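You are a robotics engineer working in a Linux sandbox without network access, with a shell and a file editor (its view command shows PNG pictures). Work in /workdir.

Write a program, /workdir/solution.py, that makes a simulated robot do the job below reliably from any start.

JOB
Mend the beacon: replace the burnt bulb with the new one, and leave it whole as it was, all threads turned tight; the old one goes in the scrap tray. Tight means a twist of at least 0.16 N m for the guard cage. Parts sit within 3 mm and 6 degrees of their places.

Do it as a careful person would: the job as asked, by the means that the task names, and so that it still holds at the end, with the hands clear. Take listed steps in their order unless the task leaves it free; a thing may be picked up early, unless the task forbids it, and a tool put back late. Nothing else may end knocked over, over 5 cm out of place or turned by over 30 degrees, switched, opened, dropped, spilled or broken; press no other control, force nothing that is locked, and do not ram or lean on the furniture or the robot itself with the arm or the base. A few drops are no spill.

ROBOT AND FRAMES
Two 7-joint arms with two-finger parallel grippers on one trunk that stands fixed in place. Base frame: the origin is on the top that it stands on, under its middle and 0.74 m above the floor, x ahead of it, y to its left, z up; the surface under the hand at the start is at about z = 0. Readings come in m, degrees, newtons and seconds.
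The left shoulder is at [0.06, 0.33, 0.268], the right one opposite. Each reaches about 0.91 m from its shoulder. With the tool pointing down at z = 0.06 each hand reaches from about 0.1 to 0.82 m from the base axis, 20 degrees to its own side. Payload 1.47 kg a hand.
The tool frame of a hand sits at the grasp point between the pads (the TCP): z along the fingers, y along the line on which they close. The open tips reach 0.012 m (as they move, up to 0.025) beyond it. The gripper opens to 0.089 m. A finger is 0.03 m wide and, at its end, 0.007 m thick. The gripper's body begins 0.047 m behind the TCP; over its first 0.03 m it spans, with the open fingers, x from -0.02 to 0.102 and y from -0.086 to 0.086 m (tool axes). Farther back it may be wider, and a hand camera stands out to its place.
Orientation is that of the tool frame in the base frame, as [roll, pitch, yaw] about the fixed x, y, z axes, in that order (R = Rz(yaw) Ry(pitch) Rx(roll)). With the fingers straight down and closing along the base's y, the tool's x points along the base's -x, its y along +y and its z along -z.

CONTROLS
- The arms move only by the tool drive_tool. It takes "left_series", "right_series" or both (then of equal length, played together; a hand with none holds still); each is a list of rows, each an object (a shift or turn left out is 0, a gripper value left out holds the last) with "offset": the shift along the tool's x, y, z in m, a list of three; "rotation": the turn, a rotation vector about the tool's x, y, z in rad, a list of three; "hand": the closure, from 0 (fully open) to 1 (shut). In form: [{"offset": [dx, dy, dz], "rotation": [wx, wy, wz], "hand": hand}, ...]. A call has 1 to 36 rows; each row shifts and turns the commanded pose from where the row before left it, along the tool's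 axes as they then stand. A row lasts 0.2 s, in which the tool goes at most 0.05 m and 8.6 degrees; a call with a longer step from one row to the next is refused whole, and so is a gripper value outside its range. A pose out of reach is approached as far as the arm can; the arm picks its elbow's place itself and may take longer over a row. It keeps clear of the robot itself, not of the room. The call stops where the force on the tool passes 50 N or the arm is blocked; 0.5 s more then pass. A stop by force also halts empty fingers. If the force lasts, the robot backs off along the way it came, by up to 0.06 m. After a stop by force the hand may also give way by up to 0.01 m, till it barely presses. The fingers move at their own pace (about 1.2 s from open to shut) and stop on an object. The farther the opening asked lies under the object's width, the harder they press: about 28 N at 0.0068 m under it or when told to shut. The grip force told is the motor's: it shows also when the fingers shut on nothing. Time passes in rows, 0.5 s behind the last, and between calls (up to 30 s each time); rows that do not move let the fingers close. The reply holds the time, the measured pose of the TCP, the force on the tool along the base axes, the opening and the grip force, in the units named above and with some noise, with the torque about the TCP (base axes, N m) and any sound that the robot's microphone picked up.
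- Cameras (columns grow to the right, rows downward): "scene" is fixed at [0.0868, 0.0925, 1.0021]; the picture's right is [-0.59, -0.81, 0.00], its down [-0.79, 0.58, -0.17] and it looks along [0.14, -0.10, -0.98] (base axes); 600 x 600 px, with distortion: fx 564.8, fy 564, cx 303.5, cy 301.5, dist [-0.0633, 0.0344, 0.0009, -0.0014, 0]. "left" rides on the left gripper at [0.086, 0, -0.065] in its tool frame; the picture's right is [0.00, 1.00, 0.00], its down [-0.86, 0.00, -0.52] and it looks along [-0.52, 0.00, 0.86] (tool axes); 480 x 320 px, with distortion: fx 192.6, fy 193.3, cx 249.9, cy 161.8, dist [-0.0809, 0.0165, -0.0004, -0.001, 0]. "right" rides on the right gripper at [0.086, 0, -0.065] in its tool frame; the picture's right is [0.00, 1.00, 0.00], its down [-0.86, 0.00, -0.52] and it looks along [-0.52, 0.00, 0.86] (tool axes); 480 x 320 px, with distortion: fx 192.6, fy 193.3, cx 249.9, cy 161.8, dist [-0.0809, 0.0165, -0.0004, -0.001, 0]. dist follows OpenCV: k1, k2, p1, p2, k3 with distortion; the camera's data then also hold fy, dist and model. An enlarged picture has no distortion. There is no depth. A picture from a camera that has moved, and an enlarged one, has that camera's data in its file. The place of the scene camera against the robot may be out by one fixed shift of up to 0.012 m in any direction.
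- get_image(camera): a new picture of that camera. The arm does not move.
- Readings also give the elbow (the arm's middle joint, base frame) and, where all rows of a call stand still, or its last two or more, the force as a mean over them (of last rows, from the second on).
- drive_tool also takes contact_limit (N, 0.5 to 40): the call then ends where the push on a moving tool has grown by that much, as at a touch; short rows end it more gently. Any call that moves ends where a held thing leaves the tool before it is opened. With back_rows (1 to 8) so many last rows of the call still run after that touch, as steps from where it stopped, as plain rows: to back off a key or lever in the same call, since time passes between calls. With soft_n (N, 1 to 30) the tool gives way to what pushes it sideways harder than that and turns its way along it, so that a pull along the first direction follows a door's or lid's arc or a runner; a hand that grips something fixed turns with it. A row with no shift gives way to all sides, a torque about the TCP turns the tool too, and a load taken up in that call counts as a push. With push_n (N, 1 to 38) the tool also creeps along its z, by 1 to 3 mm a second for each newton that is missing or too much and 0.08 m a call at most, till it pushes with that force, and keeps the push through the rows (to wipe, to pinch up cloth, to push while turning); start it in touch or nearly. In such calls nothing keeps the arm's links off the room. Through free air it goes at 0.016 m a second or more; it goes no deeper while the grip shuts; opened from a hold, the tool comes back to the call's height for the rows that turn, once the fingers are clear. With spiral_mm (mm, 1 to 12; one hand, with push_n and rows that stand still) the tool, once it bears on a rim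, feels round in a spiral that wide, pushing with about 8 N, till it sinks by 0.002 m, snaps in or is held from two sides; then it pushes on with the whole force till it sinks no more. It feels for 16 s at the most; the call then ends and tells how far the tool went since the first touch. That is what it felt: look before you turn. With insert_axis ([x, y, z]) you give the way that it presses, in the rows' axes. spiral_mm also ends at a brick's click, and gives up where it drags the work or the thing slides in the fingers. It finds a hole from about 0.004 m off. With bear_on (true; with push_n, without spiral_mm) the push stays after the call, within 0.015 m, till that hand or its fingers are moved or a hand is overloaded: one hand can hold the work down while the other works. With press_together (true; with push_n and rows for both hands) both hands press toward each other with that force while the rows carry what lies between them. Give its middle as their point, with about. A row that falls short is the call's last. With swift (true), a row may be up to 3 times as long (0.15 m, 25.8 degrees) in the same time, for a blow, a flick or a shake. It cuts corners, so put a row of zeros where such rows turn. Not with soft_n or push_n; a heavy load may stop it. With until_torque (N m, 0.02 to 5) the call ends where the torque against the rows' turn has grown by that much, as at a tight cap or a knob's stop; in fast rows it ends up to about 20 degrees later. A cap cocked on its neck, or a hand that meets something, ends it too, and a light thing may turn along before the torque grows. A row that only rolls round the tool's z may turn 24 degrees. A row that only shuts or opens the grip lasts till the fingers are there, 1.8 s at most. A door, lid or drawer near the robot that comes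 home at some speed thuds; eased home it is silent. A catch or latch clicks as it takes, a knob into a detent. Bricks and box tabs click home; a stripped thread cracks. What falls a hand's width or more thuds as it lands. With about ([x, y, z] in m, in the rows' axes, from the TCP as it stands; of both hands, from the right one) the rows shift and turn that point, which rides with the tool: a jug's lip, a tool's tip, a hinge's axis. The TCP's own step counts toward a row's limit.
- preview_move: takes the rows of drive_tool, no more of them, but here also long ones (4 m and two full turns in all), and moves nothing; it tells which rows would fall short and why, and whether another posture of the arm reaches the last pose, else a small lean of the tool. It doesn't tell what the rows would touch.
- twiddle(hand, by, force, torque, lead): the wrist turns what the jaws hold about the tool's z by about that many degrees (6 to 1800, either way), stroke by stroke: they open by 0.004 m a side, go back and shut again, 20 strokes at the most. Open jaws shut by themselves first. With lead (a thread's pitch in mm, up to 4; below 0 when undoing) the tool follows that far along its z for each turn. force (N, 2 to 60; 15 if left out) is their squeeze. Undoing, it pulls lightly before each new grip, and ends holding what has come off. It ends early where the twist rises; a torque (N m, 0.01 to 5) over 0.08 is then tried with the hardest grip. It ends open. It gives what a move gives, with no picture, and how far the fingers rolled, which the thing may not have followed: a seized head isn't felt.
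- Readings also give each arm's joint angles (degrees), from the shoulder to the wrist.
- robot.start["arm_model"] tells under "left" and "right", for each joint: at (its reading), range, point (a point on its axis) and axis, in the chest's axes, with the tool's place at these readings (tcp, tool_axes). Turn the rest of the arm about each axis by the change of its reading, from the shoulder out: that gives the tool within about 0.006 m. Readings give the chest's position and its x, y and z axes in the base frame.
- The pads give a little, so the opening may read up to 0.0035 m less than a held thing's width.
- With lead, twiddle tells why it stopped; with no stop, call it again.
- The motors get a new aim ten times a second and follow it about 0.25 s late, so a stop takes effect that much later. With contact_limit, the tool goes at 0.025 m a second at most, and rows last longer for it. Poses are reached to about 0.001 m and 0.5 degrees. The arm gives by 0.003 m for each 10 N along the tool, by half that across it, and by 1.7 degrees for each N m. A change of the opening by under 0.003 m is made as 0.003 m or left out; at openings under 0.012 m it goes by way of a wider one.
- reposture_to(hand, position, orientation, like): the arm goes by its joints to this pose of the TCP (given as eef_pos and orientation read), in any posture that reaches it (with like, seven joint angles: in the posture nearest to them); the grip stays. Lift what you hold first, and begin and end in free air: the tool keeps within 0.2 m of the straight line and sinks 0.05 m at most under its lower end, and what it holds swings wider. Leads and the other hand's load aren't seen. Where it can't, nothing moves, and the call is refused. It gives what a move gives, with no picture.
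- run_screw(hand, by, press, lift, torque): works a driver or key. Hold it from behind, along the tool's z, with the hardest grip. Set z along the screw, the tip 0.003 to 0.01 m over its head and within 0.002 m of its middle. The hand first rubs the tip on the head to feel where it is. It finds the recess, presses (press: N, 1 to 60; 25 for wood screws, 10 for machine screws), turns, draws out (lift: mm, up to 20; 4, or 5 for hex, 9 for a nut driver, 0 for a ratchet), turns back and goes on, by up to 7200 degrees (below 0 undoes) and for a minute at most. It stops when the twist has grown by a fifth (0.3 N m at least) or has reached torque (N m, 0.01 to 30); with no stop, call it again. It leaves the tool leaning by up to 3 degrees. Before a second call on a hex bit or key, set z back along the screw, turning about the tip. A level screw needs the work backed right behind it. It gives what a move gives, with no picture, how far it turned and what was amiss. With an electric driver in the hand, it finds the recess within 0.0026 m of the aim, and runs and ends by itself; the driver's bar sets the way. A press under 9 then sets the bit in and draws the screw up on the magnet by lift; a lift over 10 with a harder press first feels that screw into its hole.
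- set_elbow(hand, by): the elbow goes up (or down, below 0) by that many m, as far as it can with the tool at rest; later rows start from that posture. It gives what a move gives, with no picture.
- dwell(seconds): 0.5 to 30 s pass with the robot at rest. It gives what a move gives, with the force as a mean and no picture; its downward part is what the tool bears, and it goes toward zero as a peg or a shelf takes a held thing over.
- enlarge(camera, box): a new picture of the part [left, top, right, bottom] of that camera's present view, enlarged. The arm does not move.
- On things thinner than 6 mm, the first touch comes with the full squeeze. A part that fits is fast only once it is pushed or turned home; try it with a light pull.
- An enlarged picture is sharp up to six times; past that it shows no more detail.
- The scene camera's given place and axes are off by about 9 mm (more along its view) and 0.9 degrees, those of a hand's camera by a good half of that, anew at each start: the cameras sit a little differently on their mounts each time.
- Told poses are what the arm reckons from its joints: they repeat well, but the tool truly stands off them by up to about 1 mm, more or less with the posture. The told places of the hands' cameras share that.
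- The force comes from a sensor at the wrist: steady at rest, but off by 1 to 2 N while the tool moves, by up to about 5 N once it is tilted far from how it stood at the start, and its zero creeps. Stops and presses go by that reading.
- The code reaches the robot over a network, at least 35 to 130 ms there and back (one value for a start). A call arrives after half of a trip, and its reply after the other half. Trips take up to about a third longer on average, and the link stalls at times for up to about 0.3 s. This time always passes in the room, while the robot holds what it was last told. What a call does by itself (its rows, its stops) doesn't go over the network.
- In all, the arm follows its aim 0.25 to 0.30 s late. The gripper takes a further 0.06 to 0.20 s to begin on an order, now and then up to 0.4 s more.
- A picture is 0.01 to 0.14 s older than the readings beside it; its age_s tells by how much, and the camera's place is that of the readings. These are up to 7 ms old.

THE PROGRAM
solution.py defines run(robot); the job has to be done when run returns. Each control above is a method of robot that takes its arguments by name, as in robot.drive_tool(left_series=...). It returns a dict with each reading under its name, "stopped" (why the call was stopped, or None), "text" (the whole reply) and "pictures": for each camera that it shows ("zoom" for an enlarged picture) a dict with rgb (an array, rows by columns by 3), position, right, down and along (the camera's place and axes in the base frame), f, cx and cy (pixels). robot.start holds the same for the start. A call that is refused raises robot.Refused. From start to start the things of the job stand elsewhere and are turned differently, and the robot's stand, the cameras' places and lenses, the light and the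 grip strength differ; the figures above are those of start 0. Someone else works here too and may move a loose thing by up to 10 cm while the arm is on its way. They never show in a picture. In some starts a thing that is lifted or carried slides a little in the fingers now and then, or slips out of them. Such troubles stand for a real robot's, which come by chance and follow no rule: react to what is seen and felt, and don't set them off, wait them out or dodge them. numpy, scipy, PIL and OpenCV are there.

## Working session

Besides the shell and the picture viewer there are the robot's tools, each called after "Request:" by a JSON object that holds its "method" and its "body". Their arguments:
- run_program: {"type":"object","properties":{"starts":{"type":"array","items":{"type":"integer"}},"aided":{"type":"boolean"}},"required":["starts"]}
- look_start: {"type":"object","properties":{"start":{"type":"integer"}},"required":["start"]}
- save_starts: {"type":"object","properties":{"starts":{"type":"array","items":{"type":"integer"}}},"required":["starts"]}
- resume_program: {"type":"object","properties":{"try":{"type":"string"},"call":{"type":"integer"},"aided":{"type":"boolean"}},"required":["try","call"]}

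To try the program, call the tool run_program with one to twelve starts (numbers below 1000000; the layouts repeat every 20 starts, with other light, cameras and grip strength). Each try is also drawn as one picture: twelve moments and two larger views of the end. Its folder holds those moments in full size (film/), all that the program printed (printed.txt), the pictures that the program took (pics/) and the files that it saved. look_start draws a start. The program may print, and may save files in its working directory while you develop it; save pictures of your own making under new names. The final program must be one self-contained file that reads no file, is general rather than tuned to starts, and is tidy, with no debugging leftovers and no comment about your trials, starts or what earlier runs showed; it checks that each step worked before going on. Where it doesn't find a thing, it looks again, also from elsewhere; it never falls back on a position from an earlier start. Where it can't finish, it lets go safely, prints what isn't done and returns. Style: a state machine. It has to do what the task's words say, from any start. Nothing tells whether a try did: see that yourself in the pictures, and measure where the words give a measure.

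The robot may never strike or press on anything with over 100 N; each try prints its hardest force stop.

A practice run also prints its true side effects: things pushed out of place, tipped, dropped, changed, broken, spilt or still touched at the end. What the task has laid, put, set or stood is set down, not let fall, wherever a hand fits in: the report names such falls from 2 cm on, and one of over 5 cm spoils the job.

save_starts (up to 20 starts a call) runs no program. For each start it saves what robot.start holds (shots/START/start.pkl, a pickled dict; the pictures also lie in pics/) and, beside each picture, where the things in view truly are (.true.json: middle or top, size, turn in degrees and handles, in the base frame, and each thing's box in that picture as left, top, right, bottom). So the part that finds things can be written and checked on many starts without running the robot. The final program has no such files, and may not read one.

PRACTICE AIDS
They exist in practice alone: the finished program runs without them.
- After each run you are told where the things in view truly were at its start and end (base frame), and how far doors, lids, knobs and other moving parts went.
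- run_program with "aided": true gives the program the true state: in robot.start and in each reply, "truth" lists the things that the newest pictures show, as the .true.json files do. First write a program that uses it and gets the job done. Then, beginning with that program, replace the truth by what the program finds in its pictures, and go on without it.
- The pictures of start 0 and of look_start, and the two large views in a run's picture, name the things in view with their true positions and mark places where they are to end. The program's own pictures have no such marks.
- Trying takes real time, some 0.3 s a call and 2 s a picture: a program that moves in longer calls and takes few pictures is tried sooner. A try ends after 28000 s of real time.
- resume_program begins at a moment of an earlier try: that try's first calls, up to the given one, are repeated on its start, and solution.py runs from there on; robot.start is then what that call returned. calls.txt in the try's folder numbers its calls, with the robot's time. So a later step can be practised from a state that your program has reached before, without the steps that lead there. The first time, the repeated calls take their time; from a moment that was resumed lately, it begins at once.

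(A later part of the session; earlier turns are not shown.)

```bash
cd /workdir && cat src/f_plan.py; cat dev/harness.py dev/drops.py dev/brief.sh dev/resume.sh dev/build.sh
```

```text
# ---------------------------------------------------------------- where the hand may go

GAP = 0.022             # how much wider than a part the jaws open
STANDOFF = 0.075        # from where the hand looks at a part before it takes it
LOWEST_FLIGHT = 0.11    # above anything loose, wherever it may have been moved
MAX_LEAN = 62


class Option(collections.namedtuple("Option", "cost hover pose")):
    """A pose for the hand, with the hover from which it is reached in a straight line."""

    def shifted(self, shift):
        return Option(self.cost, shifted(self.hover, shift), shifted(self.pose, shift))


def stops(costs_and_poses):
    return [Option(cost, pose, pose) for cost, pose in costs_and_poses]


def vantages(arm, spot, height):
    """Poses from which the camera looks down on the spot, or on a place near it."""
    options, out = [], (spot - arm.shoulder) * (1, 1, 0)
    for pull in (0, 0.06, 0.12, 0.2):
        eye = spot * (1, 1, 0) + unit(out) * np.clip(0.42 - np.linalg.norm(out), -pull, pull) + height * UP
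        for yaw in range(-150, 181, 30):
            pose = turned("z", yaw) @ DOWN @ turned("y", 20)
            options.append((abs(yaw) + 1000 * pull, shifted(pose, eye - (pose @ arm.camera)[:3, 3])))
    return stops(options)


def closeups(point, yaws=range(0, 360, 20)):
    """Poses from which the camera has a close view of the point."""
    return stops((1000 * z, hand_pose(point + z * UP, yaw)) for z, yaw in grid([0.11, 0.17], yaws))


def grasps(part, where, to_stand):
    """Ways to take a part that is at the pose `where`. One that lies is best taken so that it can be stood up."""
    floor, shallower = part.floor, between(0, 0.015, 0.003)
    if tilt(where) < 35:
        spins, swings, shallower = range(90, 450, 60 if part.sides else 20), [0], [0]
    elif tilt(where) < 145:
        spins, swings = bearing(where[2]) + np.array([0, 180]), range(-90, 91, 15)
    else:       # on its head, only a round part can be taken: by its foot, so that it can be laid down
        spins, swings, floor, shallower = [] if part.sides else range(0, 360, 30), (-120, 120), -0.003, [0.004]
    options = []
    for spin, swing, short in grid(spins, swings, shallower):
        height = floor + 0.012 * np.cos(np.radians(swing)) + 0.015 * abs(np.sin(np.radians(swing)))
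        pinch = where @ turned("z", spin) @ frame(height * UP) @ DOWN @ turned("y", swing)
        pose = pinch @ frame((0, 0, 0.012 - finger_reach(part.width) - short))
        lean = 180 - tilt(pose)
        if lean < MAX_LEAN:
            hand = apply(inverse(where) @ pose, hand_points(part.width))
            awkward = to_stand and (abs(swing) > MAX_LEAN or hand[:, 2].min() < 0.006)
            cost = lean + abs(swing) * to_stand + 6000 * short + 500 * awkward
            options.append(Option(cost, pose @ frame((0, 0, -STANDOFF)), pose))
    return options


def shoves(bench, part):
    """Poses for the shut fingers beside a part, from which a push toward its middle takes it into free room."""
    points, others = part.points()[::5], np.vstack([thing.points() for thing in bench.things(but=part)])
    tree, options = cKDTree(others[others[:, 2] > 0.005, :2]), []
    for ahead in circle(1, 0, np.radians(15)):
        room = np.mean([tree.query((points + s * ahead)[:, :2])[0].min() for s in (0.01, 0.03, 0.05, 0.08)])
        for back, share, turn in grid(between(0.025, 0.085, 0.01), (0.7, 1.35), range(0, 360, 90)):
            pose = hand_pose(part.middle() * (1, 1, share) - back * ahead + finger_reach(0) * UP, bearing(ahead) + turn)
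            options.append(Option(1000 * back - 10000 * min(room, 0.06), shifted(pose, STANDOFF * UP), pose))
    return options


def parking_spots(arm, bench, near, blocked):
    """Free places on the table as (cost, point), the best first; blocked are poses where the hand met something."""
    spots = grid(between(0.18, 0.62, 0.02), span(0.62, 0.02), [0])
    spots = spots[(np.abs(apart(spots, arm.shoulder) - 0.45) < 0.17) & (apart(spots, arm.shoulder * (1, -1, 1)) > 0.28)]
    points = np.vstack([thing.points() for thing in bench.things()])
    room = cKDTree(np.vstack([points] + [pose[:3, 3] for pose in blocked])[:, :2]).query(spots[:, :2])[0]
    if points[:, 2].max() > 0.2:    # high enough to meet the wrist
        room = np.minimum(room, cKDTree(points[points[:, 2] > 0.2, :2]).query(spots[:, :2])[0] - 0.1)
    costs = 1000 * (apart(spots, near) + 2.5 * np.maximum(0, 0.11 - room))
    return [(costs[k], spots[k]) for k in np.argsort(costs) if room[k] > 0.06][:12]


class Pilot:
    """Takes the working hand, with the points of its load, from place to place."""

    def __init__(self, arm, bench):
        self.arm, self.bench = arm, bench
        self.load, self.blocked = np.zeros((0, 3)), []

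    def route(self, goal):
        """Poses that lead up, over all things, and down to the goal."""
        arm, heights = self.arm, self.bench.heights(0.016)
        body, step = np.vstack([hand_points(arm.opening), self.load]), 0.02 if len(self.load) else 0.03
        across = [arm.aim] + arc(arm.aim, goal, step, arm.turn_to(goal)[0], arm.shoulder)
        needed = np.array([max(0, 0.03 - heights.clearance(points), LOWEST_FLIGHT - points[:, 2].min())
                           for points in (apply(pose, body) for pose in across)])
        rows = np.arange(len(across))
        across = [shifted(pose, (needed - 0.3 * step * np.abs(rows - row)).max() * UP)
                  for row, pose in enumerate(across)]
        return way(arm.aim, across[0], step) + across[1:] + way(across[-1], goal, step)

    def appraiser(self, part):
        """A function that gives an option's full cost: infinite where the hand has no room to open round the part."""
        arm, hand = self.arm, hand_points(self.arm.opening)
        close, wide = (self.bench.heights(margin, but=part) for margin in (0.004, 0.016))
        if part is not None:
            hand = hand_points(part.width + GAP) + (finger_reach(part.width) - finger_reach(part.width + GAP)) * UP

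        def appraise(option):
            turn, wrist = arm.turn_to(option.hover)
            points = np.vstack([apply(option.pose + s * (option.hover - option.pose), hand) for s in (0, 0.3, 0.6, 1)])
            if abs(wrist) > 160 or close.clearance(points) < 0.002:
                return np.inf
            out = apply(option.hover, (0, 0, -0.25)) - arm.shoulder
            strain = max(0, np.linalg.norm(out) - 0.64, 0.22 - np.hypot(*out[:2]), 0.1 - out[0])
            tried = sum(within(option.pose, pose, 0.015, 25) for pose in self.blocked)
            return (option.cost + abs(turn) / 3 + 3 * max(0, abs(wrist) - 115) + 3000 * strain
                    + 70 * (wide.clearance(points) < 0.002) + 100 * tried)

        return appraise

    def placings(self, part, hold, spots, hover, home_yaw=None):
        """Ways to set a held part down on one of the (cost, point) spots, with its foot first brought to `hover`.

        It is stood up if the hold allows, else laid where a better hold can be had. With home_yaw it goes back as
        it was.
        """
        swing, appraise, options = np.degrees(np.arctan2(hold[0, 2], -hold[2, 2])), self.appraiser(part), []
        for lying in (False, True):
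            lean = swing - np.copysign(part.lying, swing) if lying else swing
            hand = DOWN @ turned("y", lean if abs(lean) > 2 else 0)
            yaw = 0 if home_yaw is None else home_yaw - bearing((hand @ hold)[:3, 0])
            for spin in range(-180, 180, 30 if home_yaw is None else 60) if abs(lean) < MAX_LEAN else []:
                pose = turned("z", yaw + spin) @ hand
                base = np.r_[part.middle(pose @ hold)[:2], part.points(pose @ hold)[:, 2].min()]
                pose = shifted(pose, -base if lying else -(pose @ hold)[:3, 3])
                regrasps = sorted(grasps(part, pose @ hold, True), key=lambda grasp: grasp.cost)[:12] if lying else []
                for cost, spot in spots:
                    if lying:
                        cost += 400 + min([1500] + [appraise(grasp.shifted(spot)) for grasp in regrasps])
                    elif home_yaw is not None and not part.sides:
                        cost += abs(spin)
                    options.append(Option(cost, shifted(pose, (hover - spot[2]) * UP), pose).shifted(spot))
        return options

    def choose(self, options, part=None):
        """The cheapest option that leaves the hand room and is in reach; or None."""
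        appraise = self.appraiser(part)
        for score, option in best([(-appraise(option), option) for option in options], 12):
            if score > -np.inf and self.arm.reaches(self.route(option.hover) + way(option.hover, option.pose, 0.05)):
                return option
        return None

    def go(self, options, part=None):
        """Travels to the hover of the best option; gives that option, or None if there is none."""
        option = self.choose(options, part)
        if option:
            self.arm.follow(self.route(option.hover))
        return option

    def stand_over(self, spot, height=0.42):
        return self.go(vantages(self.arm, np.asarray(spot), height))

    def two_views(self, point):
        """Close views of a point from two sides, as far as they can be had."""
        views, yaws = [], np.arange(0, 360, 20)
        for _ in range(2):
            if self.go(closeups(point, yaws)):
                views.append(self.arm.look(point, 0.075))
                yaws = yaws[np.abs(wrap(yaws - yaw_and_swing(self.arm.aim)[0])) > 90]
        return views

    def park(self):
        """Leaves the bench to the other arm."""
        place = (0.42, np.copysign(0.58, self.arm.shoulder[1]), 0.36)
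        return self.go(stops((0, hand_pose(place, yaw)) for yaw in range(0, 360, 30)))


# ======================= dev harness (not part of the final program)
import pickle, time, traceback
_LOG = open('log.txt', 'w'); _SHOTS = []; _S = {'truth': {}, 'n': 0, 't': 0}
_NAMES = {'guard cage': 'guard cage', 'dome': 'beacon dome', 'holding collar': 'holding collar', 'burnt bulb': 'burnt bulb', 'new bulb': 'bulb', 'scrap tray': 'scrap tray', 'leaflet': 'leaflet'}
def _log(*a): print(f"[{_S['n']:3d} {_S['t']:6.1f}]", *a, file=_LOG, flush=True)
def _v(x): return '(' + ' '.join(f'{1000*a:.1f}' for a in x) + ')'
def _p(thing, pose):
    if pose is None: return 'None'
    m = thing.middle(pose) if isinstance(thing, Part) else pose[:3, 3]
    s = f'{_v(m)} tilt {tilt(pose):.1f} yaw {bearing(pose[:3,0]):.0f}'
    t = _S['truth'].get(_NAMES.get(thing.name))
    if t: s += f" ERR {_v((m - t['centre'])[:3 if isinstance(thing, Part) else 2])} true tilt {t.get('tilt')} yaw {t.get('yaw')}"
    return s
class _Robot:
    def __init__(s, r): s._r = r; s.start = r.start; s.Refused = r.Refused
    def __getattr__(s, name):
        def call(**kw):
            r = getattr(s._r, name)(**kw); _S['n'] += 1; _S['t'] = r.get('t', _S['t'])
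            if r.get('pictures') and name == 'enlarge':
                _S['truth'] = {t['name']: t for t in r.get('truth', []) if 'centre' in t}
            if name == 'preview_move':
                if 'every row is in reach' not in r['text']: _log('   preview:', r['text'][:160].replace('\n', ' '))
            elif name == 'dwell': _log('   dwell', _v(r['left_eef_pos']), _v(r['right_eef_pos']))
            elif name != 'enlarge':
                h = 'left' if 'left_series' in kw or kw.get('hand') == 'left' else 'right'
                extra = [l[:110] for l in r['text'].split('\n') if not l.startswith(('left_', 'right_', 'chest', 't:', 'truth', 'left joints', 'right joints')) and l and l[:30] not in str(r['stopped'])]
                opts = {k: v for k, v in kw.items() if 'series' not in k}
                if r['stopped'] or extra or opts or _VERBOSE or _S.get('state') in ('unscrew', 'tighten'):
                    _log(f"   {h[0]} {len(kw.get(h+'_series', []))} {opts} p={_v(r[h+'_eef_pos'])} F={r[h+'_wrist_force']} Tz={r[h+'_wrist_torque'][2]} w={r[h+'_gripper_width']} j7={r[h+'_joint angles'][6]} e={r[h+'_elbow'][2]:.2f} {str(r['stopped'] or '')[:50]} {extra or ''}")
            return r
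        return call
_VERBOSE = False
MAX_MOVES = 18
def _wrap(cls, name, show):
    f = getattr(cls, name)
    def g(self, *a, **k):
        t0 = time.process_time(); r = f(self, *a, **k)
        _log(f'  {name} #{len(_SHOTS)-1} {time.process_time()-t0:.1f}s', show(self, r, *a, **k)); return r
    setattr(cls, name, g)
_wrap(Bench, 'find_flat', lambda s, r, v, t, y: f'{t.name} {r[0]:.2f} {_p(t, r[1])}')
_wrap(Bench, 'confirm', lambda s, r, v, p: f'{p.name} {r[0]:.2f} {_p(p, r[1])}')
_wrap(Bench, 'between_jaws', lambda s, r, v, p: f'{p.name} {r[0]:.2f} {_p(p, r[1])}')
_wrap(Bench, 'pinpoint', lambda s, r, v, p, q: f'{p.name} {r[0]:.2f} {_p(p, r[1])}')
_wrap(Bench, 'in_hand', lambda s, r, v, p, h: f'{p.name} {r[0]:.2f} hold {_v(r[1][:3,3])} swing {180-tilt(r[1]):.1f} | {_p(p, v.tool @ r[1])}')
_wrap(Bench, 'candidates', lambda s, r, v, p, *a: f'{p.name} {a[2]} ' + ' | '.join(f'{q:.2f} {_p(p, P)}' for q, P in r))
_wrap(Bench, 'calibrate', lambda s, r, v: f'{len(v)} views {r[0]:.2f} mount {_v(r[1][:3,3])} {np.degrees(Rotation.from_matrix(r[1][:3,:3]).as_rotvec()).round(2)} beacon {_p(s.beacon, r[2])}')
_wrap(Bench, 'sight_beacon', lambda s, r, *a: _p(s.beacon, s.beacon.pose))
_view_init = View.__init__
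def _keep(self, picture, mount, tool, opening, grey=None):
    _view_init(self, picture, mount, tool, opening, grey)
    job = _S.get('job')
    _SHOTS.append(dict(picture=dict(picture), mount=mount, tool=tool, opening=opening, grey=self.grey, truth=_S['truth'], state=_S.get('state'),
                       poses={t.name: t.pose.copy() for t in job.bench.things()}, part=job.part and job.part.name, hold=None if job.hold is None else job.hold.copy()))
View.__init__ = _keep
def _trace(name):
    f = getattr(Job, name)
    def g(self, *a):
        _S['state'] = name
        if not a: _snap(self, name)
        _log(name.upper(), self.part.name if self.part else '', self.goal.name if self.goal else '', self.arm.side, 'elbow', _v(self.arm.read('elbow')), *a); return f(self, *a)
    setattr(Job, name, g)
for _n, _f in list(vars(Job).items()):
    if callable(_f) and _n not in ('__init__', 'run', 'next_move', 'see_hold', 'regrip', 'doubt', 'verify', 'sightings', 'locate_flat', 'decide', 'tray_stayed'): _trace(_n)
_SNAPS = []
def _snap(job, state):
    arms = {p.arm.side: dict(arm={k: copy.deepcopy(v) for k, v in vars(p.arm).items() if k not in ('robot', 'reply', 'lens')}, load=p.load, blocked=list(p.blocked)) for p in (job.pilot, job.idle)}
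    b = job.bench
    _SNAPS.append(dict(n=_S['n'], state=state, arms=arms, side=job.arm.side, poses={t.name: t.pose.copy() for t in b.things()}, part=job.part and job.part.name, goal=job.goal and job.goal.name,
                       doubted={p.name: copy.copy(v) for p, v in job.doubted.items()}, plain={k: copy.deepcopy(v) for k, v in vars(job).items() if k not in ('bench', 'pilot', 'idle', 'part', 'goal', 'doubted')}))
def _restore(robot, snap):
    start = dict(robot.start); start['pictures'] = {k: dict(v, rgb=np.zeros((320, 480, 3), np.uint8)) for k, v in snap['lenses'].items()}
    r = _Robot(robot); r.start = start; job = Job(r); b = job.bench
    if snap['side'] != job.arm.side: job.pilot, job.idle = job.idle, job.pilot
    for p in (job.pilot, job.idle):
        d = snap['arms'][p.arm.side]; vars(p.arm).update(d['arm']); p.load, p.blocked = d['load'], d['blocked']
    things = {t.name: t for t in (b.beacon, b.tray, b.leaflet, *b.parts)}
    for n, pose in snap['poses'].items(): things[n].pose = pose
    vars(job).update(snap['plain']); job.part = things.get(snap['part']); job.goal = snap['goal'] and Goal[snap['goal']]
    job.doubted = {things[n]: v for n, v in snap['doubted'].items()}; _S['n'] = snap['n']
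    return job
_RESUME = None
def _first(job, state): return state
def run(robot):
    job = _S['job'] = _restore(robot, _RESUME) if _RESUME else Job(_Robot(robot))
    try:
        if _RESUME:
            def once():
                del job.survey
                return _first(job, getattr(job, _RESUME['state']))
            job.survey = once
        job.run()
    except Exception: _log(traceback.format_exc()); raise
    finally:
        _log('END moves', job.moves, 'upsets', job.upsets, 'handovers', job.handovers, 'twist', job.twist, 'trouble', job.trouble, 'cpu', round(time.process_time()))
        pickle.dump(_SHOTS, open('shots.pkl', 'wb'))
        pickle.dump(dict(snaps=_SNAPS, lenses={p.arm.side: {k: v for k, v in p.arm.lens.items() if k != 'rgb'} for p in (job.pilot, job.idle)}), open('snaps.pkl', 'wb'))

# ---- dev only: lets go of the held part at random moments of a carry
MAX_MOVES = 32
_follow = Arm.follow
_D = {}
def _butter(self, poses):
    job = _S['job']
    if not _D:
        _D['rng'] = np.random.default_rng(int(abs(self.robot.start['left_eef_pos'][0]) * 1e4 + abs(self.robot.start['right_eef_pos'][1]) * 1e7))
        _D['at'] = set(_D['rng'].choice(_CARRIES, _NDROPS, replace=False).tolist()); _D['n'] = -1
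    if _S.get('state') == 'carry' and self.squeezing and len(poses) > 3:
        _D['n'] += 1
        if _D['n'] in _D['at']:
            k = int(_D['rng'].integers(1, len(poses) - 1))
            _follow(self, poses[:k])
            if _D['rng'].random() < 0.5: _follow(self, way(self.aim, shifted(self.aim @ turned('y', _D['rng'].uniform(15, 45)), 0.01 * UP), 0.02)); poses = [self.aim] * len(poses)
            _log('DROP', job.part.name, _p(job.part, self.pose @ job.hold))
            self.robot.drive_tool(**{f'{self.side}_series': [{'hand': 1 - (job.part.width + 0.008) / WIDEST}]})
            self.robot.dwell(seconds=0.5)
            self.reply = self.robot.drive_tool(**{f'{self.side}_series': [{'hand': 1 - self.opening / WIDEST}]})
            poses = poses[k:k + 1]
    return _follow(self, poses)
Arm.follow = _butter
_CARRIES, _NDROPS = 9, 2
#!/bin/bash
# brief.sh RUN : condensed log
grep -vE "dwell|^\[.*\]    [lr] [0-9]+ \{\}|DESCEND|AIM_OFF|RELEASE|CHECK|LIFT|CARRY|LOWER|contact_limit': (5|12|8|3)\} .*[0-9]  $" /workdir/runs/$1/log.txt | sed -E 's/ true tilt/ tt/; s/stopped in row ([0-9]+) \((left|right) hand\):/STOP\1/; s/the force on the to//; s/contact_limit/cl/' | cut -c1-${2:-150}
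#!/bin/bash
# resume.sh RUN CALL STATE [extra.py]: builds solution.py so that it goes on from that snapshot
cd /workdir; python3 - "$@" <<'PY'
import sys,pickle,base64
d=pickle.load(open(f'runs/{sys.argv[1]}/snaps.pkl','rb'))
s=next(s for s in d['snaps'] if s['n']==int(sys.argv[2]) and s['state']==sys.argv[3]); s['lenses']=d['lenses']
t=f"\nimport base64\n_RESUME = pickle.loads(base64.b64decode({base64.b64encode(pickle.dumps(s))!r}))\n"
if len(sys.argv)>4: t+=open(sys.argv[4]).read()
open('dev/_resume.py','w').write(t)
PY
dev/build.sh harness.py _resume.py
#!/bin/bash
# build.sh [extra dev files]: joins src/*.py into solution.py
cd /workdir; python3 - "$@" <<'PY'
import glob,sys
s='\n\n\n'.join(open(f).read().strip('\n') for f in sorted(glob.glob('src/*.py')))+'\n'
for f in sys.argv[1:]: s+=open('dev/'+f).read()
open('solution.py','w').write(s); compile(s,'solution.py','exec'); print(len(s.split('\n')),'lines')
PY
```

```bash
cd /workdir && cat src/g_job.py
```

```text
# ---------------------------------------------------------------- the job

TIGHT, TIGHTEN_TO = 0.2, 0.28       # N m: the least twist that is accepted for the cage, and that aimed at
STROKE, MAX_STROKES = 112, 9        # the wrist turns this far to either side
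MAX_MOVES, MAX_UPSETS = 45, 12
LOOKOUTS = np.array([(0.3, 0.08, 0), (0.42, 0.3, 0), (0.3, -0.15, 0), (0.45, 0.05, 0), (0.3, 0.5, 0), (0.3, -0.4, 0)])


class Goal(enum.Enum):
    TABLE, TRAY, SOCKET, TIGHTEN = range(4)


class Job:
    """The state machine: each state is a method that returns the next state, or None at the end."""

    def __init__(self, robot):
        self.bench = Bench()
        self.pilot, self.idle = (Pilot(Arm(robot, side), self.bench) for side in ("left", "right"))
        self.part, self.goal = None, None       # the move in hand
        self.hold, self.place = None, None      # the part's pose in the fingers, and where it is to be set down
        self.doubted = {}                       # parts that have to be looked for, with the poses to try first
        self.twist = None                       # reached on the cage since it was last set on its thread
        self.moves = self.upsets = self.handovers = 0
        self.reviewed, self.trouble = False, None

    @property
    def arm(self):
        return self.pilot.arm

    def run(self):
        state = self.survey
        while state:
            try:
                state = state()
            except Interrupted as reason:
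                state = self.upset(reason)

    # ---- getting to know the bench

    def survey(self):
        """Finds the beacon, from one lookout after another."""
        bench = self.bench
        self.idle.park()
        for spot in LOOKOUTS:
            if self.pilot.stand_over(spot):
                likeness, pose = bench.find_flat(self.arm.look(), bench.beacon, range(-180, 0, 6))
                if likeness > LIKELY:
                    bench.beacon.pose = pose
                    for part in (bench.burnt, bench.collar, bench.dome, bench.cage):
                        part.pose = bench.socket(part.seat)
                    if self.calibrate():
                        return self.take_stock
        return self.give_up("the beacon was not found")

    def calibrate(self):
        """Measures the camera's mount and the beacon's pose from four sides; gives whether the views agree."""
        arm, centre, views = self.arm, self.bench.socket(0.04)[:3, 3], []
        for k, wrist in enumerate(np.copysign(1, arm.wrist) * np.array([135, 45, -45, -135])):
            pose = hand_pose(centre + (0.16, 0.21)[k % 2] * UP, 0)
            pose = pose @ turned("z", arm.turn_to(pose)[1] - wrist) @ frame((0, (0.03, -0.03)[k // 2], 0))
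            if self.pilot.go(stops([(0, pose)])):
                views.append(arm.look(centre, 0.11))
        likeness, mount, pose = self.bench.calibrate(views) if len(views) > 2 else (0, None, None)
        if likeness > SURE:
            arm.mount, arm.beacon = mount, pose
            self.bench.place_beacon(pose)
        return likeness > SURE

    def take_stock(self):
        """Finds the tray, the new bulb and the leaflet before anything is taken apart."""
        bench = self.bench
        self.locate_flat(bench.leaflet, range(-135, -44, 4), (0, -0.12, 0))
        if not self.locate_flat(bench.tray, range(0, 180, 6)):
            return self.give_up("the scrap tray was not found")
        self.doubted[bench.bulb] = None
        return self.decide

    def locate_flat(self, thing, yaws, side=(0, 0, 0)):
        """Looks for a thing until two views agree, the later from above the point `side` of its frame."""
        lookouts, pose = list(LOOKOUTS), thing.pose
        for _ in range(len(lookouts) + 3):
            if pose is None and not lookouts:
                break
            if self.pilot.stand_over(lookouts.pop(0) if pose is None else apply(pose, side)):
                likeness, found = self.bench.find_flat(self.arm.look(), thing, yaws)
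                agreed = likeness > SURE and pose is not None and apart(found[:3, 3], pose[:3, 3]) < 0.015
                pose = found if likeness > LIKELY else None
                if agreed:
                    thing.pose = pose
                    return True
        return False

    def tray_stayed(self):
        """Looks whether the tray below the hand is where it was; if not, it is found again."""
        tray = self.bench.tray
        likeness, pose = self.bench.find_flat(self.arm.look(), tray, range(0, 180, 6))
        stayed = likeness > LIKELY and apart(pose[:3, 3], tray.pose[:3, 3]) < 0.015
        if not stayed:
            self.locate_flat(tray, range(0, 180, 6))
        return stayed

    def search(self):
        """Looks for the part where it is expected, then round there, then all over the bench."""
        bench, part = self.bench, self.part
        expected, part.pose = self.doubted[part], None
        centre = bench.socket()[:3, 3] if expected is None else part.middle(expected)
        spots = [(centre, 0.15)] * (expected is not None)
        spots += [(spot, None) for spot in sorted(LOOKOUTS, key=lambda spot: apart(spot, centre))]
        for spot, half in spots:
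            likeness, pose = 0, None
            for sighting in self.sightings(part, spot, half, expected) if self.pilot.stand_over(spot) else []:
                likeness, pose = best([(likeness, pose), sighting])[0]
                if likeness > PLAIN:
                    break
            if likeness > SURE:
                bench.note(part, pose)
                del self.doubted[part]
                if part is bench.burnt:
                    self.locate_flat(bench.tray, range(0, 180, 6))
                return self.decide
        return self.give_up(f"the {part.name} was not found")

    def sightings(self, part, spot, half, expected):
        """Yields the likeness and pose of each thing near the spot that may be the part."""
        view = self.arm.look(spot, half) if half else self.arm.look()
        if half and part.points(expected)[:, 2].min() < 0.02:
            yield self.verify(part, expected)
        for tilts in ([0], [part.lying], [180]):
            for _, pose in self.bench.candidates(view, part, spot, half or 0.3, tilts):
                yield self.verify(part, pose)

    def verify(self, part, pose):
        """Looks closely at what may be the part: from two sides, unless it plainly stands on the table."""
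        bench, part.pose = self.bench, pose
        likeness, pose = bench.confirm(self.arm.look(part.middle(), 0.07), part)
        if likeness > LIKELY and not (likeness > PLAIN and tilt(pose) < 5 and pose[2, 3] < 0.006):
            views = self.pilot.two_views(part.middle(pose))
            likeness, pose = bench.pinpoint(views, part, pose) if views else (0, pose)
        part.pose = None
        return likeness * (part.points(pose)[:, 2].min() > -0.007), pose

    # ---- choosing the next move

    def decide(self):
        if self.trouble:
            return self.retire
        if self.doubted:
            self.part = next(iter(self.doubted))
            return self.search
        move = self.next_move()
        if move is None:
            return self.retire if self.reviewed else self.review
        self.moves += 1
        self.part, self.goal = move
        return self.approach if self.moves <= MAX_MOVES else self.give_up(f"the {self.part.name} could not be placed")

    def next_move(self):
        """The part to take next and its goal, or None when the job is done."""
        bench = self.bench
        wanted, stack = [bench.bulb, bench.collar, bench.dome, bench.cage], bench.stack()
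        if stack != wanted[:len(stack)]:
            return stack[-1], Goal.TRAY if stack[-1] is bench.burnt else Goal.TABLE
        if stack == wanted and bench.on_thread() and (self.twist is None or bench.seated(bench.cage)):
            if self.twist is None or self.twist < TIGHT:
                return bench.cage, Goal.TIGHTEN
        elif stack and not bench.seated(stack[-1]):
            return stack[-1], Goal.SOCKET
        if not bench.in_tray(bench.burnt):
            return bench.burnt, Goal.TRAY
        return None if stack == wanted else (wanted[len(stack)], Goal.SOCKET)

    def doubt(self, part, pose=None):
        """Has the part looked for before the next move."""
        self.doubted[part] = part.pose if pose is None else pose
        return self.decide

    def change_arm(self):
        """Hands the work to the other arm."""
        self.handovers += 1
        if self.handovers > 6 or not self.pilot.park():
            return self.give_up(f"neither hand can reach the {self.part.name}")
        self.arm.ease_posture()
        self.pilot, self.idle = self.idle, self.pilot
        if self.arm.beacon is not None:
            self.bench.place_beacon(self.arm.beacon)
        elif not (self.pilot.stand_over(self.bench.socket()[:3, 3]) and self.arm.look() and self.calibrate()):
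            return self.change_arm
        return self.decide

    # ---- taking a part

    def approach(self):
        """Goes over the part and looks, until the hand stands right for where the part now is."""
        arm, bench, part = self.arm, self.bench, self.part
        arm.set_opening(part.width + GAP)
        if self.goal is Goal.TRAY and not self.pilot.choose(closeups(bench.tray.pose[:3, 3] + 0.05 * UP)):
            return self.change_arm
        for looks in range(5):
            grasp = self.pilot.choose(grasps(part, part.pose, self.goal is not Goal.TRAY), part)
            if grasp is None:
                return self.make_room
            if looks and within(arm.aim, grasp.hover, 0.008, 12):
                arm.move(grasp.hover)
                self.place = grasp.pose
                return self.descend
            arm.follow(self.pilot.route(grasp.hover))
            likeness, pose = bench.confirm(arm.look(part.middle(), 0.065), part)
            if likeness < SURE:
                break
            bench.note(part, pose)
        return self.doubt(part)

    def make_room(self):
        """The part cannot be taken as it is: a loose part that is in the way is moved, or else it is pushed clear."""
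        bench, part, pilot = self.bench, self.part, self.pilot
        for other in bench.parts:
            if other is not part and not bench.on_beacon(other) and apart(other.middle(), part.middle()) < 0.13:
                where, other.pose = other.pose, None
                freed, other.pose = pilot.choose(grasps(part, part.pose, True), part), where
                if freed and pilot.choose(grasps(other, where, True), other):
                    self.part, self.goal = other, Goal.TABLE
                    return self.approach
        return self.shove

    def shove(self):
        """Pushes the part along the table with the shut fingers; one that stands on its head is thereby laid over."""
        arm, part = self.arm, self.part
        arm.set_opening(0.0)
        start = None if self.bench.seated(part) else self.pilot.go(shoves(self.bench, part))
        if start is None:
            return self.change_arm
        push = (part.middle() - start.pose[:3, 3]) * (1, 1, 0)
        if arm.feel(start.pose, 4, 0.005):
            self.pilot.blocked.append(start.pose)
        else:
            arm.feel(shifted(start.pose, push), 6, 0.003)
        arm.back_off(STANDOFF)
        return self.doubt(part, shifted(part.pose, 0.7 * push))

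    def descend(self):
        """Brings the open jaws round the part, and shuts them if it is still there."""
        arm, bench, part = self.arm, self.bench, self.part
        if arm.feel(self.place, 5, 0.005):
            self.pilot.blocked.append(self.place)
            return self.withdraw
        if self.goal is Goal.TIGHTEN:
            return self.tighten
        if not bench.on_beacon(part):
            likeness, pose = bench.between_jaws(arm.look(part.middle(), 0.06), part)
            if likeness < LIKELY + 0.1 or apart(part.middle(pose), part.middle()) > 0.004:
                return self.withdraw
        self.hold = inverse(arm.pose) @ part.pose
        self.hold[1, 3] -= part.middle(self.hold)[1]
        if part is bench.cage and bench.on_thread():
            return self.unscrew
        return self.lift if arm.squeeze(part.width) else self.withdraw

    def withdraw(self):
        """Leaves the part where it is, to look for it anew."""
        self.arm.set_opening(self.part.width + GAP)
        self.arm.back_off(STANDOFF)
        return self.doubt(self.part)

    def regrip(self, wrist):
        """Takes a new grip on the cage, at the same height, with the wrist at this angle; gives whether it holds."""
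        arm, height = self.arm, self.arm.pose[2, 3]
        arm.set_opening(self.part.width + GAP)
        arm.roll(wrist - arm.wrist, height - arm.pose[2, 3])
        arm.tare()
        return arm.squeeze(self.part.width)

    def unscrew(self):
        """Undoes the cage stroke by stroke until a light pull finds it free."""
        arm, rise = self.arm, self.part.pose[2, 3] - self.part.seat
        for _ in range(MAX_STROKES):
            if not self.regrip(-STROKE):
                break
            lead = np.clip(THREAD + 0.5 * MM - rise, 0, PITCH * STROKE / 180)
            arm.roll(2 * STROKE, lead, 12)
            rise += lead
            if rise > THREAD:
                start = arm.aim
                if not arm.feel(shifted(start, 0.006 * UP), 8, 0.001):
                    return self.lift
                arm.move(start)
        return self.withdraw

    def lift(self):
        """Draws the part out and up, and looks how it sits in the fingers."""
        arm, bench, part = self.arm, self.bench, self.part
        was, inside, start = part.pose, bench.on_beacon(part), arm.aim
        part.pose = None
        rise = bench.top() + 0.015 - part.points(arm.pose @ self.hold)[:, 2].min() if inside else 0
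        if arm.feel(shifted(start, max(rise, 0.03) * UP), 12, 0.005):
            arm.feel(start, 15)
            part.pose = was
            return self.withdraw
        if part is bench.cage:
            self.twist = None
        self.see_hold()
        return self.carry

    def see_hold(self, half=0.06):
        """Measures the part's pose in the fingers; gives the view if the part was made out in it."""
        view = self.arm.look(self.part.middle(self.arm.pose @ self.hold) - 0.01 * UP, half)
        likeness, hold = self.bench.in_hand(view, self.part, self.hold)
        self.hold = hold if likeness > LIKELY else self.hold
        self.pilot.load = self.part.points(self.hold)
        return view if likeness > LIKELY else None

    # ---- setting it down

    def carry(self):
        """Carries the part over its goal. One that sits askew in the fingers is first stood on the table."""
        arm, bench, part = self.arm, self.bench, self.part
        if self.goal is Goal.SOCKET and tilt(self.hold) < 174:
            self.goal = Goal.TABLE
        hover, home_yaw = LOWEST_FLIGHT, None
        if self.goal is Goal.SOCKET:
            spots = [(0, bench.socket(part.seat)[:3, 3])]
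            hover, home_yaw = max(bench.top() + 0.03, hover), bearing(bench.beacon.pose[:3, 0])
        elif self.goal is Goal.TRAY:
            spots = [(0, apply(bench.tray.pose, 0.004 * UP))]
        else:
            spots = parking_spots(arm, bench, (arm.aim[:3, 3] + bench.socket()[:3, 3]) / 2, self.pilot.blocked)
        option = self.pilot.go(self.pilot.placings(part, self.hold, spots, hover, home_yaw), part)
        if option:
            self.place = option.pose @ self.hold
            return self.aim_off
        if self.goal is Goal.TABLE:
            return self.give_up(f"there is no place to set the {part.name} down")
        self.goal = Goal.TABLE
        return self.carry

    def aim_off(self):
        """Looks at the held part and at its goal once more, as either may have moved on the way."""
        arm, bench, part = self.arm, self.bench, self.part
        view = self.see_hold(0.075)
        if angle_between((arm.aim @ self.hold)[:3, 2], self.place[:3, 2]) > 4:
            return self.retry_carry
        if self.goal is Goal.SOCKET and view:
            bench.sight_beacon(view, (part.shape, arm.pose @ self.hold))
            self.place[:3, 3] = bench.socket(part.seat + THREAD * (part is bench.cage))[:3, 3]
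        elif self.goal is Goal.SOCKET:
            self.goal = Goal.TABLE
            return self.carry
        elif self.goal is Goal.TRAY and not self.tray_stayed():
            return self.retry_carry
        return self.lower

    def retry_carry(self):
        self.moves += 1
        return self.carry if self.moves <= MAX_MOVES else self.give_up(f"the {self.part.name} could not be placed")

    def lower(self):
        """Lowers the part until it is felt to rest at its place; on the socket's rim it feels round for the way in."""
        arm, part, socket = self.arm, self.part, self.goal is Goal.SOCKET
        slack = 0.003 if socket and part is self.bench.cage else 0.006

        def lacking():
            return (arm.pose @ self.hold - self.place)[2, 3]

        for _ in range(3):
            target = shifted(arm.aim, (self.place - arm.aim @ self.hold)[:3, 3])
            arm.move(at_height(target, arm.aim[2, 3]))
            touched = lacking() > 0.02 and arm.feel(shifted(target, 0.016 * UP), 3)
            touched = touched or arm.feel(shifted(target, -0.008 * UP), 3, 0.001)
            if touched and lacking() > slack:
                arm.feel_round() if socket else self.see_hold()
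            if touched and lacking() < slack:
                return self.release
            arm.move(shifted(arm.aim, 0.004 * UP))
        return self.back_out

    def back_out(self):
        """The part does not go down: it is taken elsewhere, and what is in its way is looked at."""
        bench, arm = self.bench, self.arm
        self.pilot.blocked.append(self.place @ inverse(self.hold))
        arm.feel(shifted(arm.aim, max(0.03, bench.top() + 0.015 - (arm.pose @ self.hold)[2, 3]) * UP), 12, 0.005)
        if self.goal is Goal.SOCKET and bench.stack():
            self.doubt(bench.stack()[-1])
        self.goal = Goal.TABLE
        return self.retry_carry

    def release(self):
        """Lets go, backs off, and looks whether the part stayed where it was set."""
        arm, bench, part = self.arm, self.bench, self.part
        bench.note(part, arm.pose @ self.hold)
        self.pilot.load = np.zeros((0, 3))
        arm.set_opening(part.width + GAP)
        arm.back_off(STANDOFF)
        return self.check

    def check(self):
        likeness, pose = self.bench.confirm(self.arm.look(self.part.middle(), 0.065), self.part)
        if likeness < SURE:
            return self.doubt(self.part)
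        self.bench.note(self.part, pose)
        return self.decide

    def tighten(self):
        """Runs the cage down stroke by stroke, then turns it on in small steps until the twist is enough."""
        arm, self.twist = self.arm, 0.0
        for _ in range(MAX_STROKES):
            if self.twist > TIGHT or not self.regrip(STROKE):
                break
            if arm.roll(-2 * STROKE, step=12, push_n=4, until_torque=0.12):
                for _ in range(20):
                    arm.roll(-4 if self.twist < TIGHT else -2)
                    self.twist = arm.twist
                    if self.twist > TIGHTEN_TO:
                        break
        self.part.pose = shifted(self.part.pose, (arm.pose - self.place)[2, 3] * UP)
        arm.set_opening(self.part.width + GAP)
        arm.back_off(STANDOFF)
        return self.check

    def review(self):
        """Looks once more whether the burnt bulb is in the tray."""
        self.part, self.reviewed = self.bench.burnt, True
        if self.pilot.go(closeups(self.part.middle())) and self.tray_stayed():
            return self.check
        return self.doubt(self.part)

    # ---- when things go wrong, and the end

    def upset(self, reason):
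        """Gives the state that follows an interrupted move."""
        self.upsets += 1
        if self.upsets > MAX_UPSETS + 3:
            return self.report
        return self.recover if self.upsets != MAX_UPSETS else self.give_up(str(reason))

    def recover(self):
        """Gets the hand up and free; a part that is no longer held has to be found again."""
        arm, part = self.arm, self.part
        if arm.holds() and part.pose is None:
            arm.move(shifted(arm.aim, 0.03 * UP), 0.01)
            self.goal = Goal.TABLE
            self.see_hold()
            return self.carry
        if part is not None and part not in self.doubted:
            self.doubt(part, arm.pose @ self.hold if part.pose is None else None)
            self.pilot.load = np.zeros((0, 3))
            arm.set_opening(part.width + GAP)
        arm.move(shifted(arm.aim, 0.05 * UP), 0.01)
        return self.decide if self.bench.tray.pose is not None else self.survey

    def give_up(self, reason):
        """Gives the state that leads to a safe stop: a held part is first carried to the table, if that can be."""
        first, self.trouble, self.goal = not self.trouble, self.trouble or reason, Goal.TABLE
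        if not self.arm.holds():
            return self.retire
        return self.carry if first else self.set_down_here

    def set_down_here(self):
        self.arm.feel(at_height(self.arm.aim, 0.02), 3)
        return self.release

    def retire(self):
        self.pilot.park()
        return self.report

    def report(self):
        bench = self.bench
        if not self.trouble:
            print(f"The beacon is mended; the cage was turned to {self.twist:.2f} N m.")
            return None
        known = bench.beacon.pose is not None
        left = [] if known and bench.tray.pose is not None and bench.in_tray(bench.burnt) else ["scrap the burnt bulb"]
        swapped = bench.seated(bench.bulb)
        left += [f"fit the {part.name}" for part in bench.parts[1:] if not (swapped and bench.seated(part))]
        left += ["tighten the cage"] * ((self.twist or 0) < TIGHT)
        print(f"Stopped, as {self.trouble}. Not done: {', '.join(left) or 'the last check'}.")
        return None


def run(robot):
    Job(robot).run()
```

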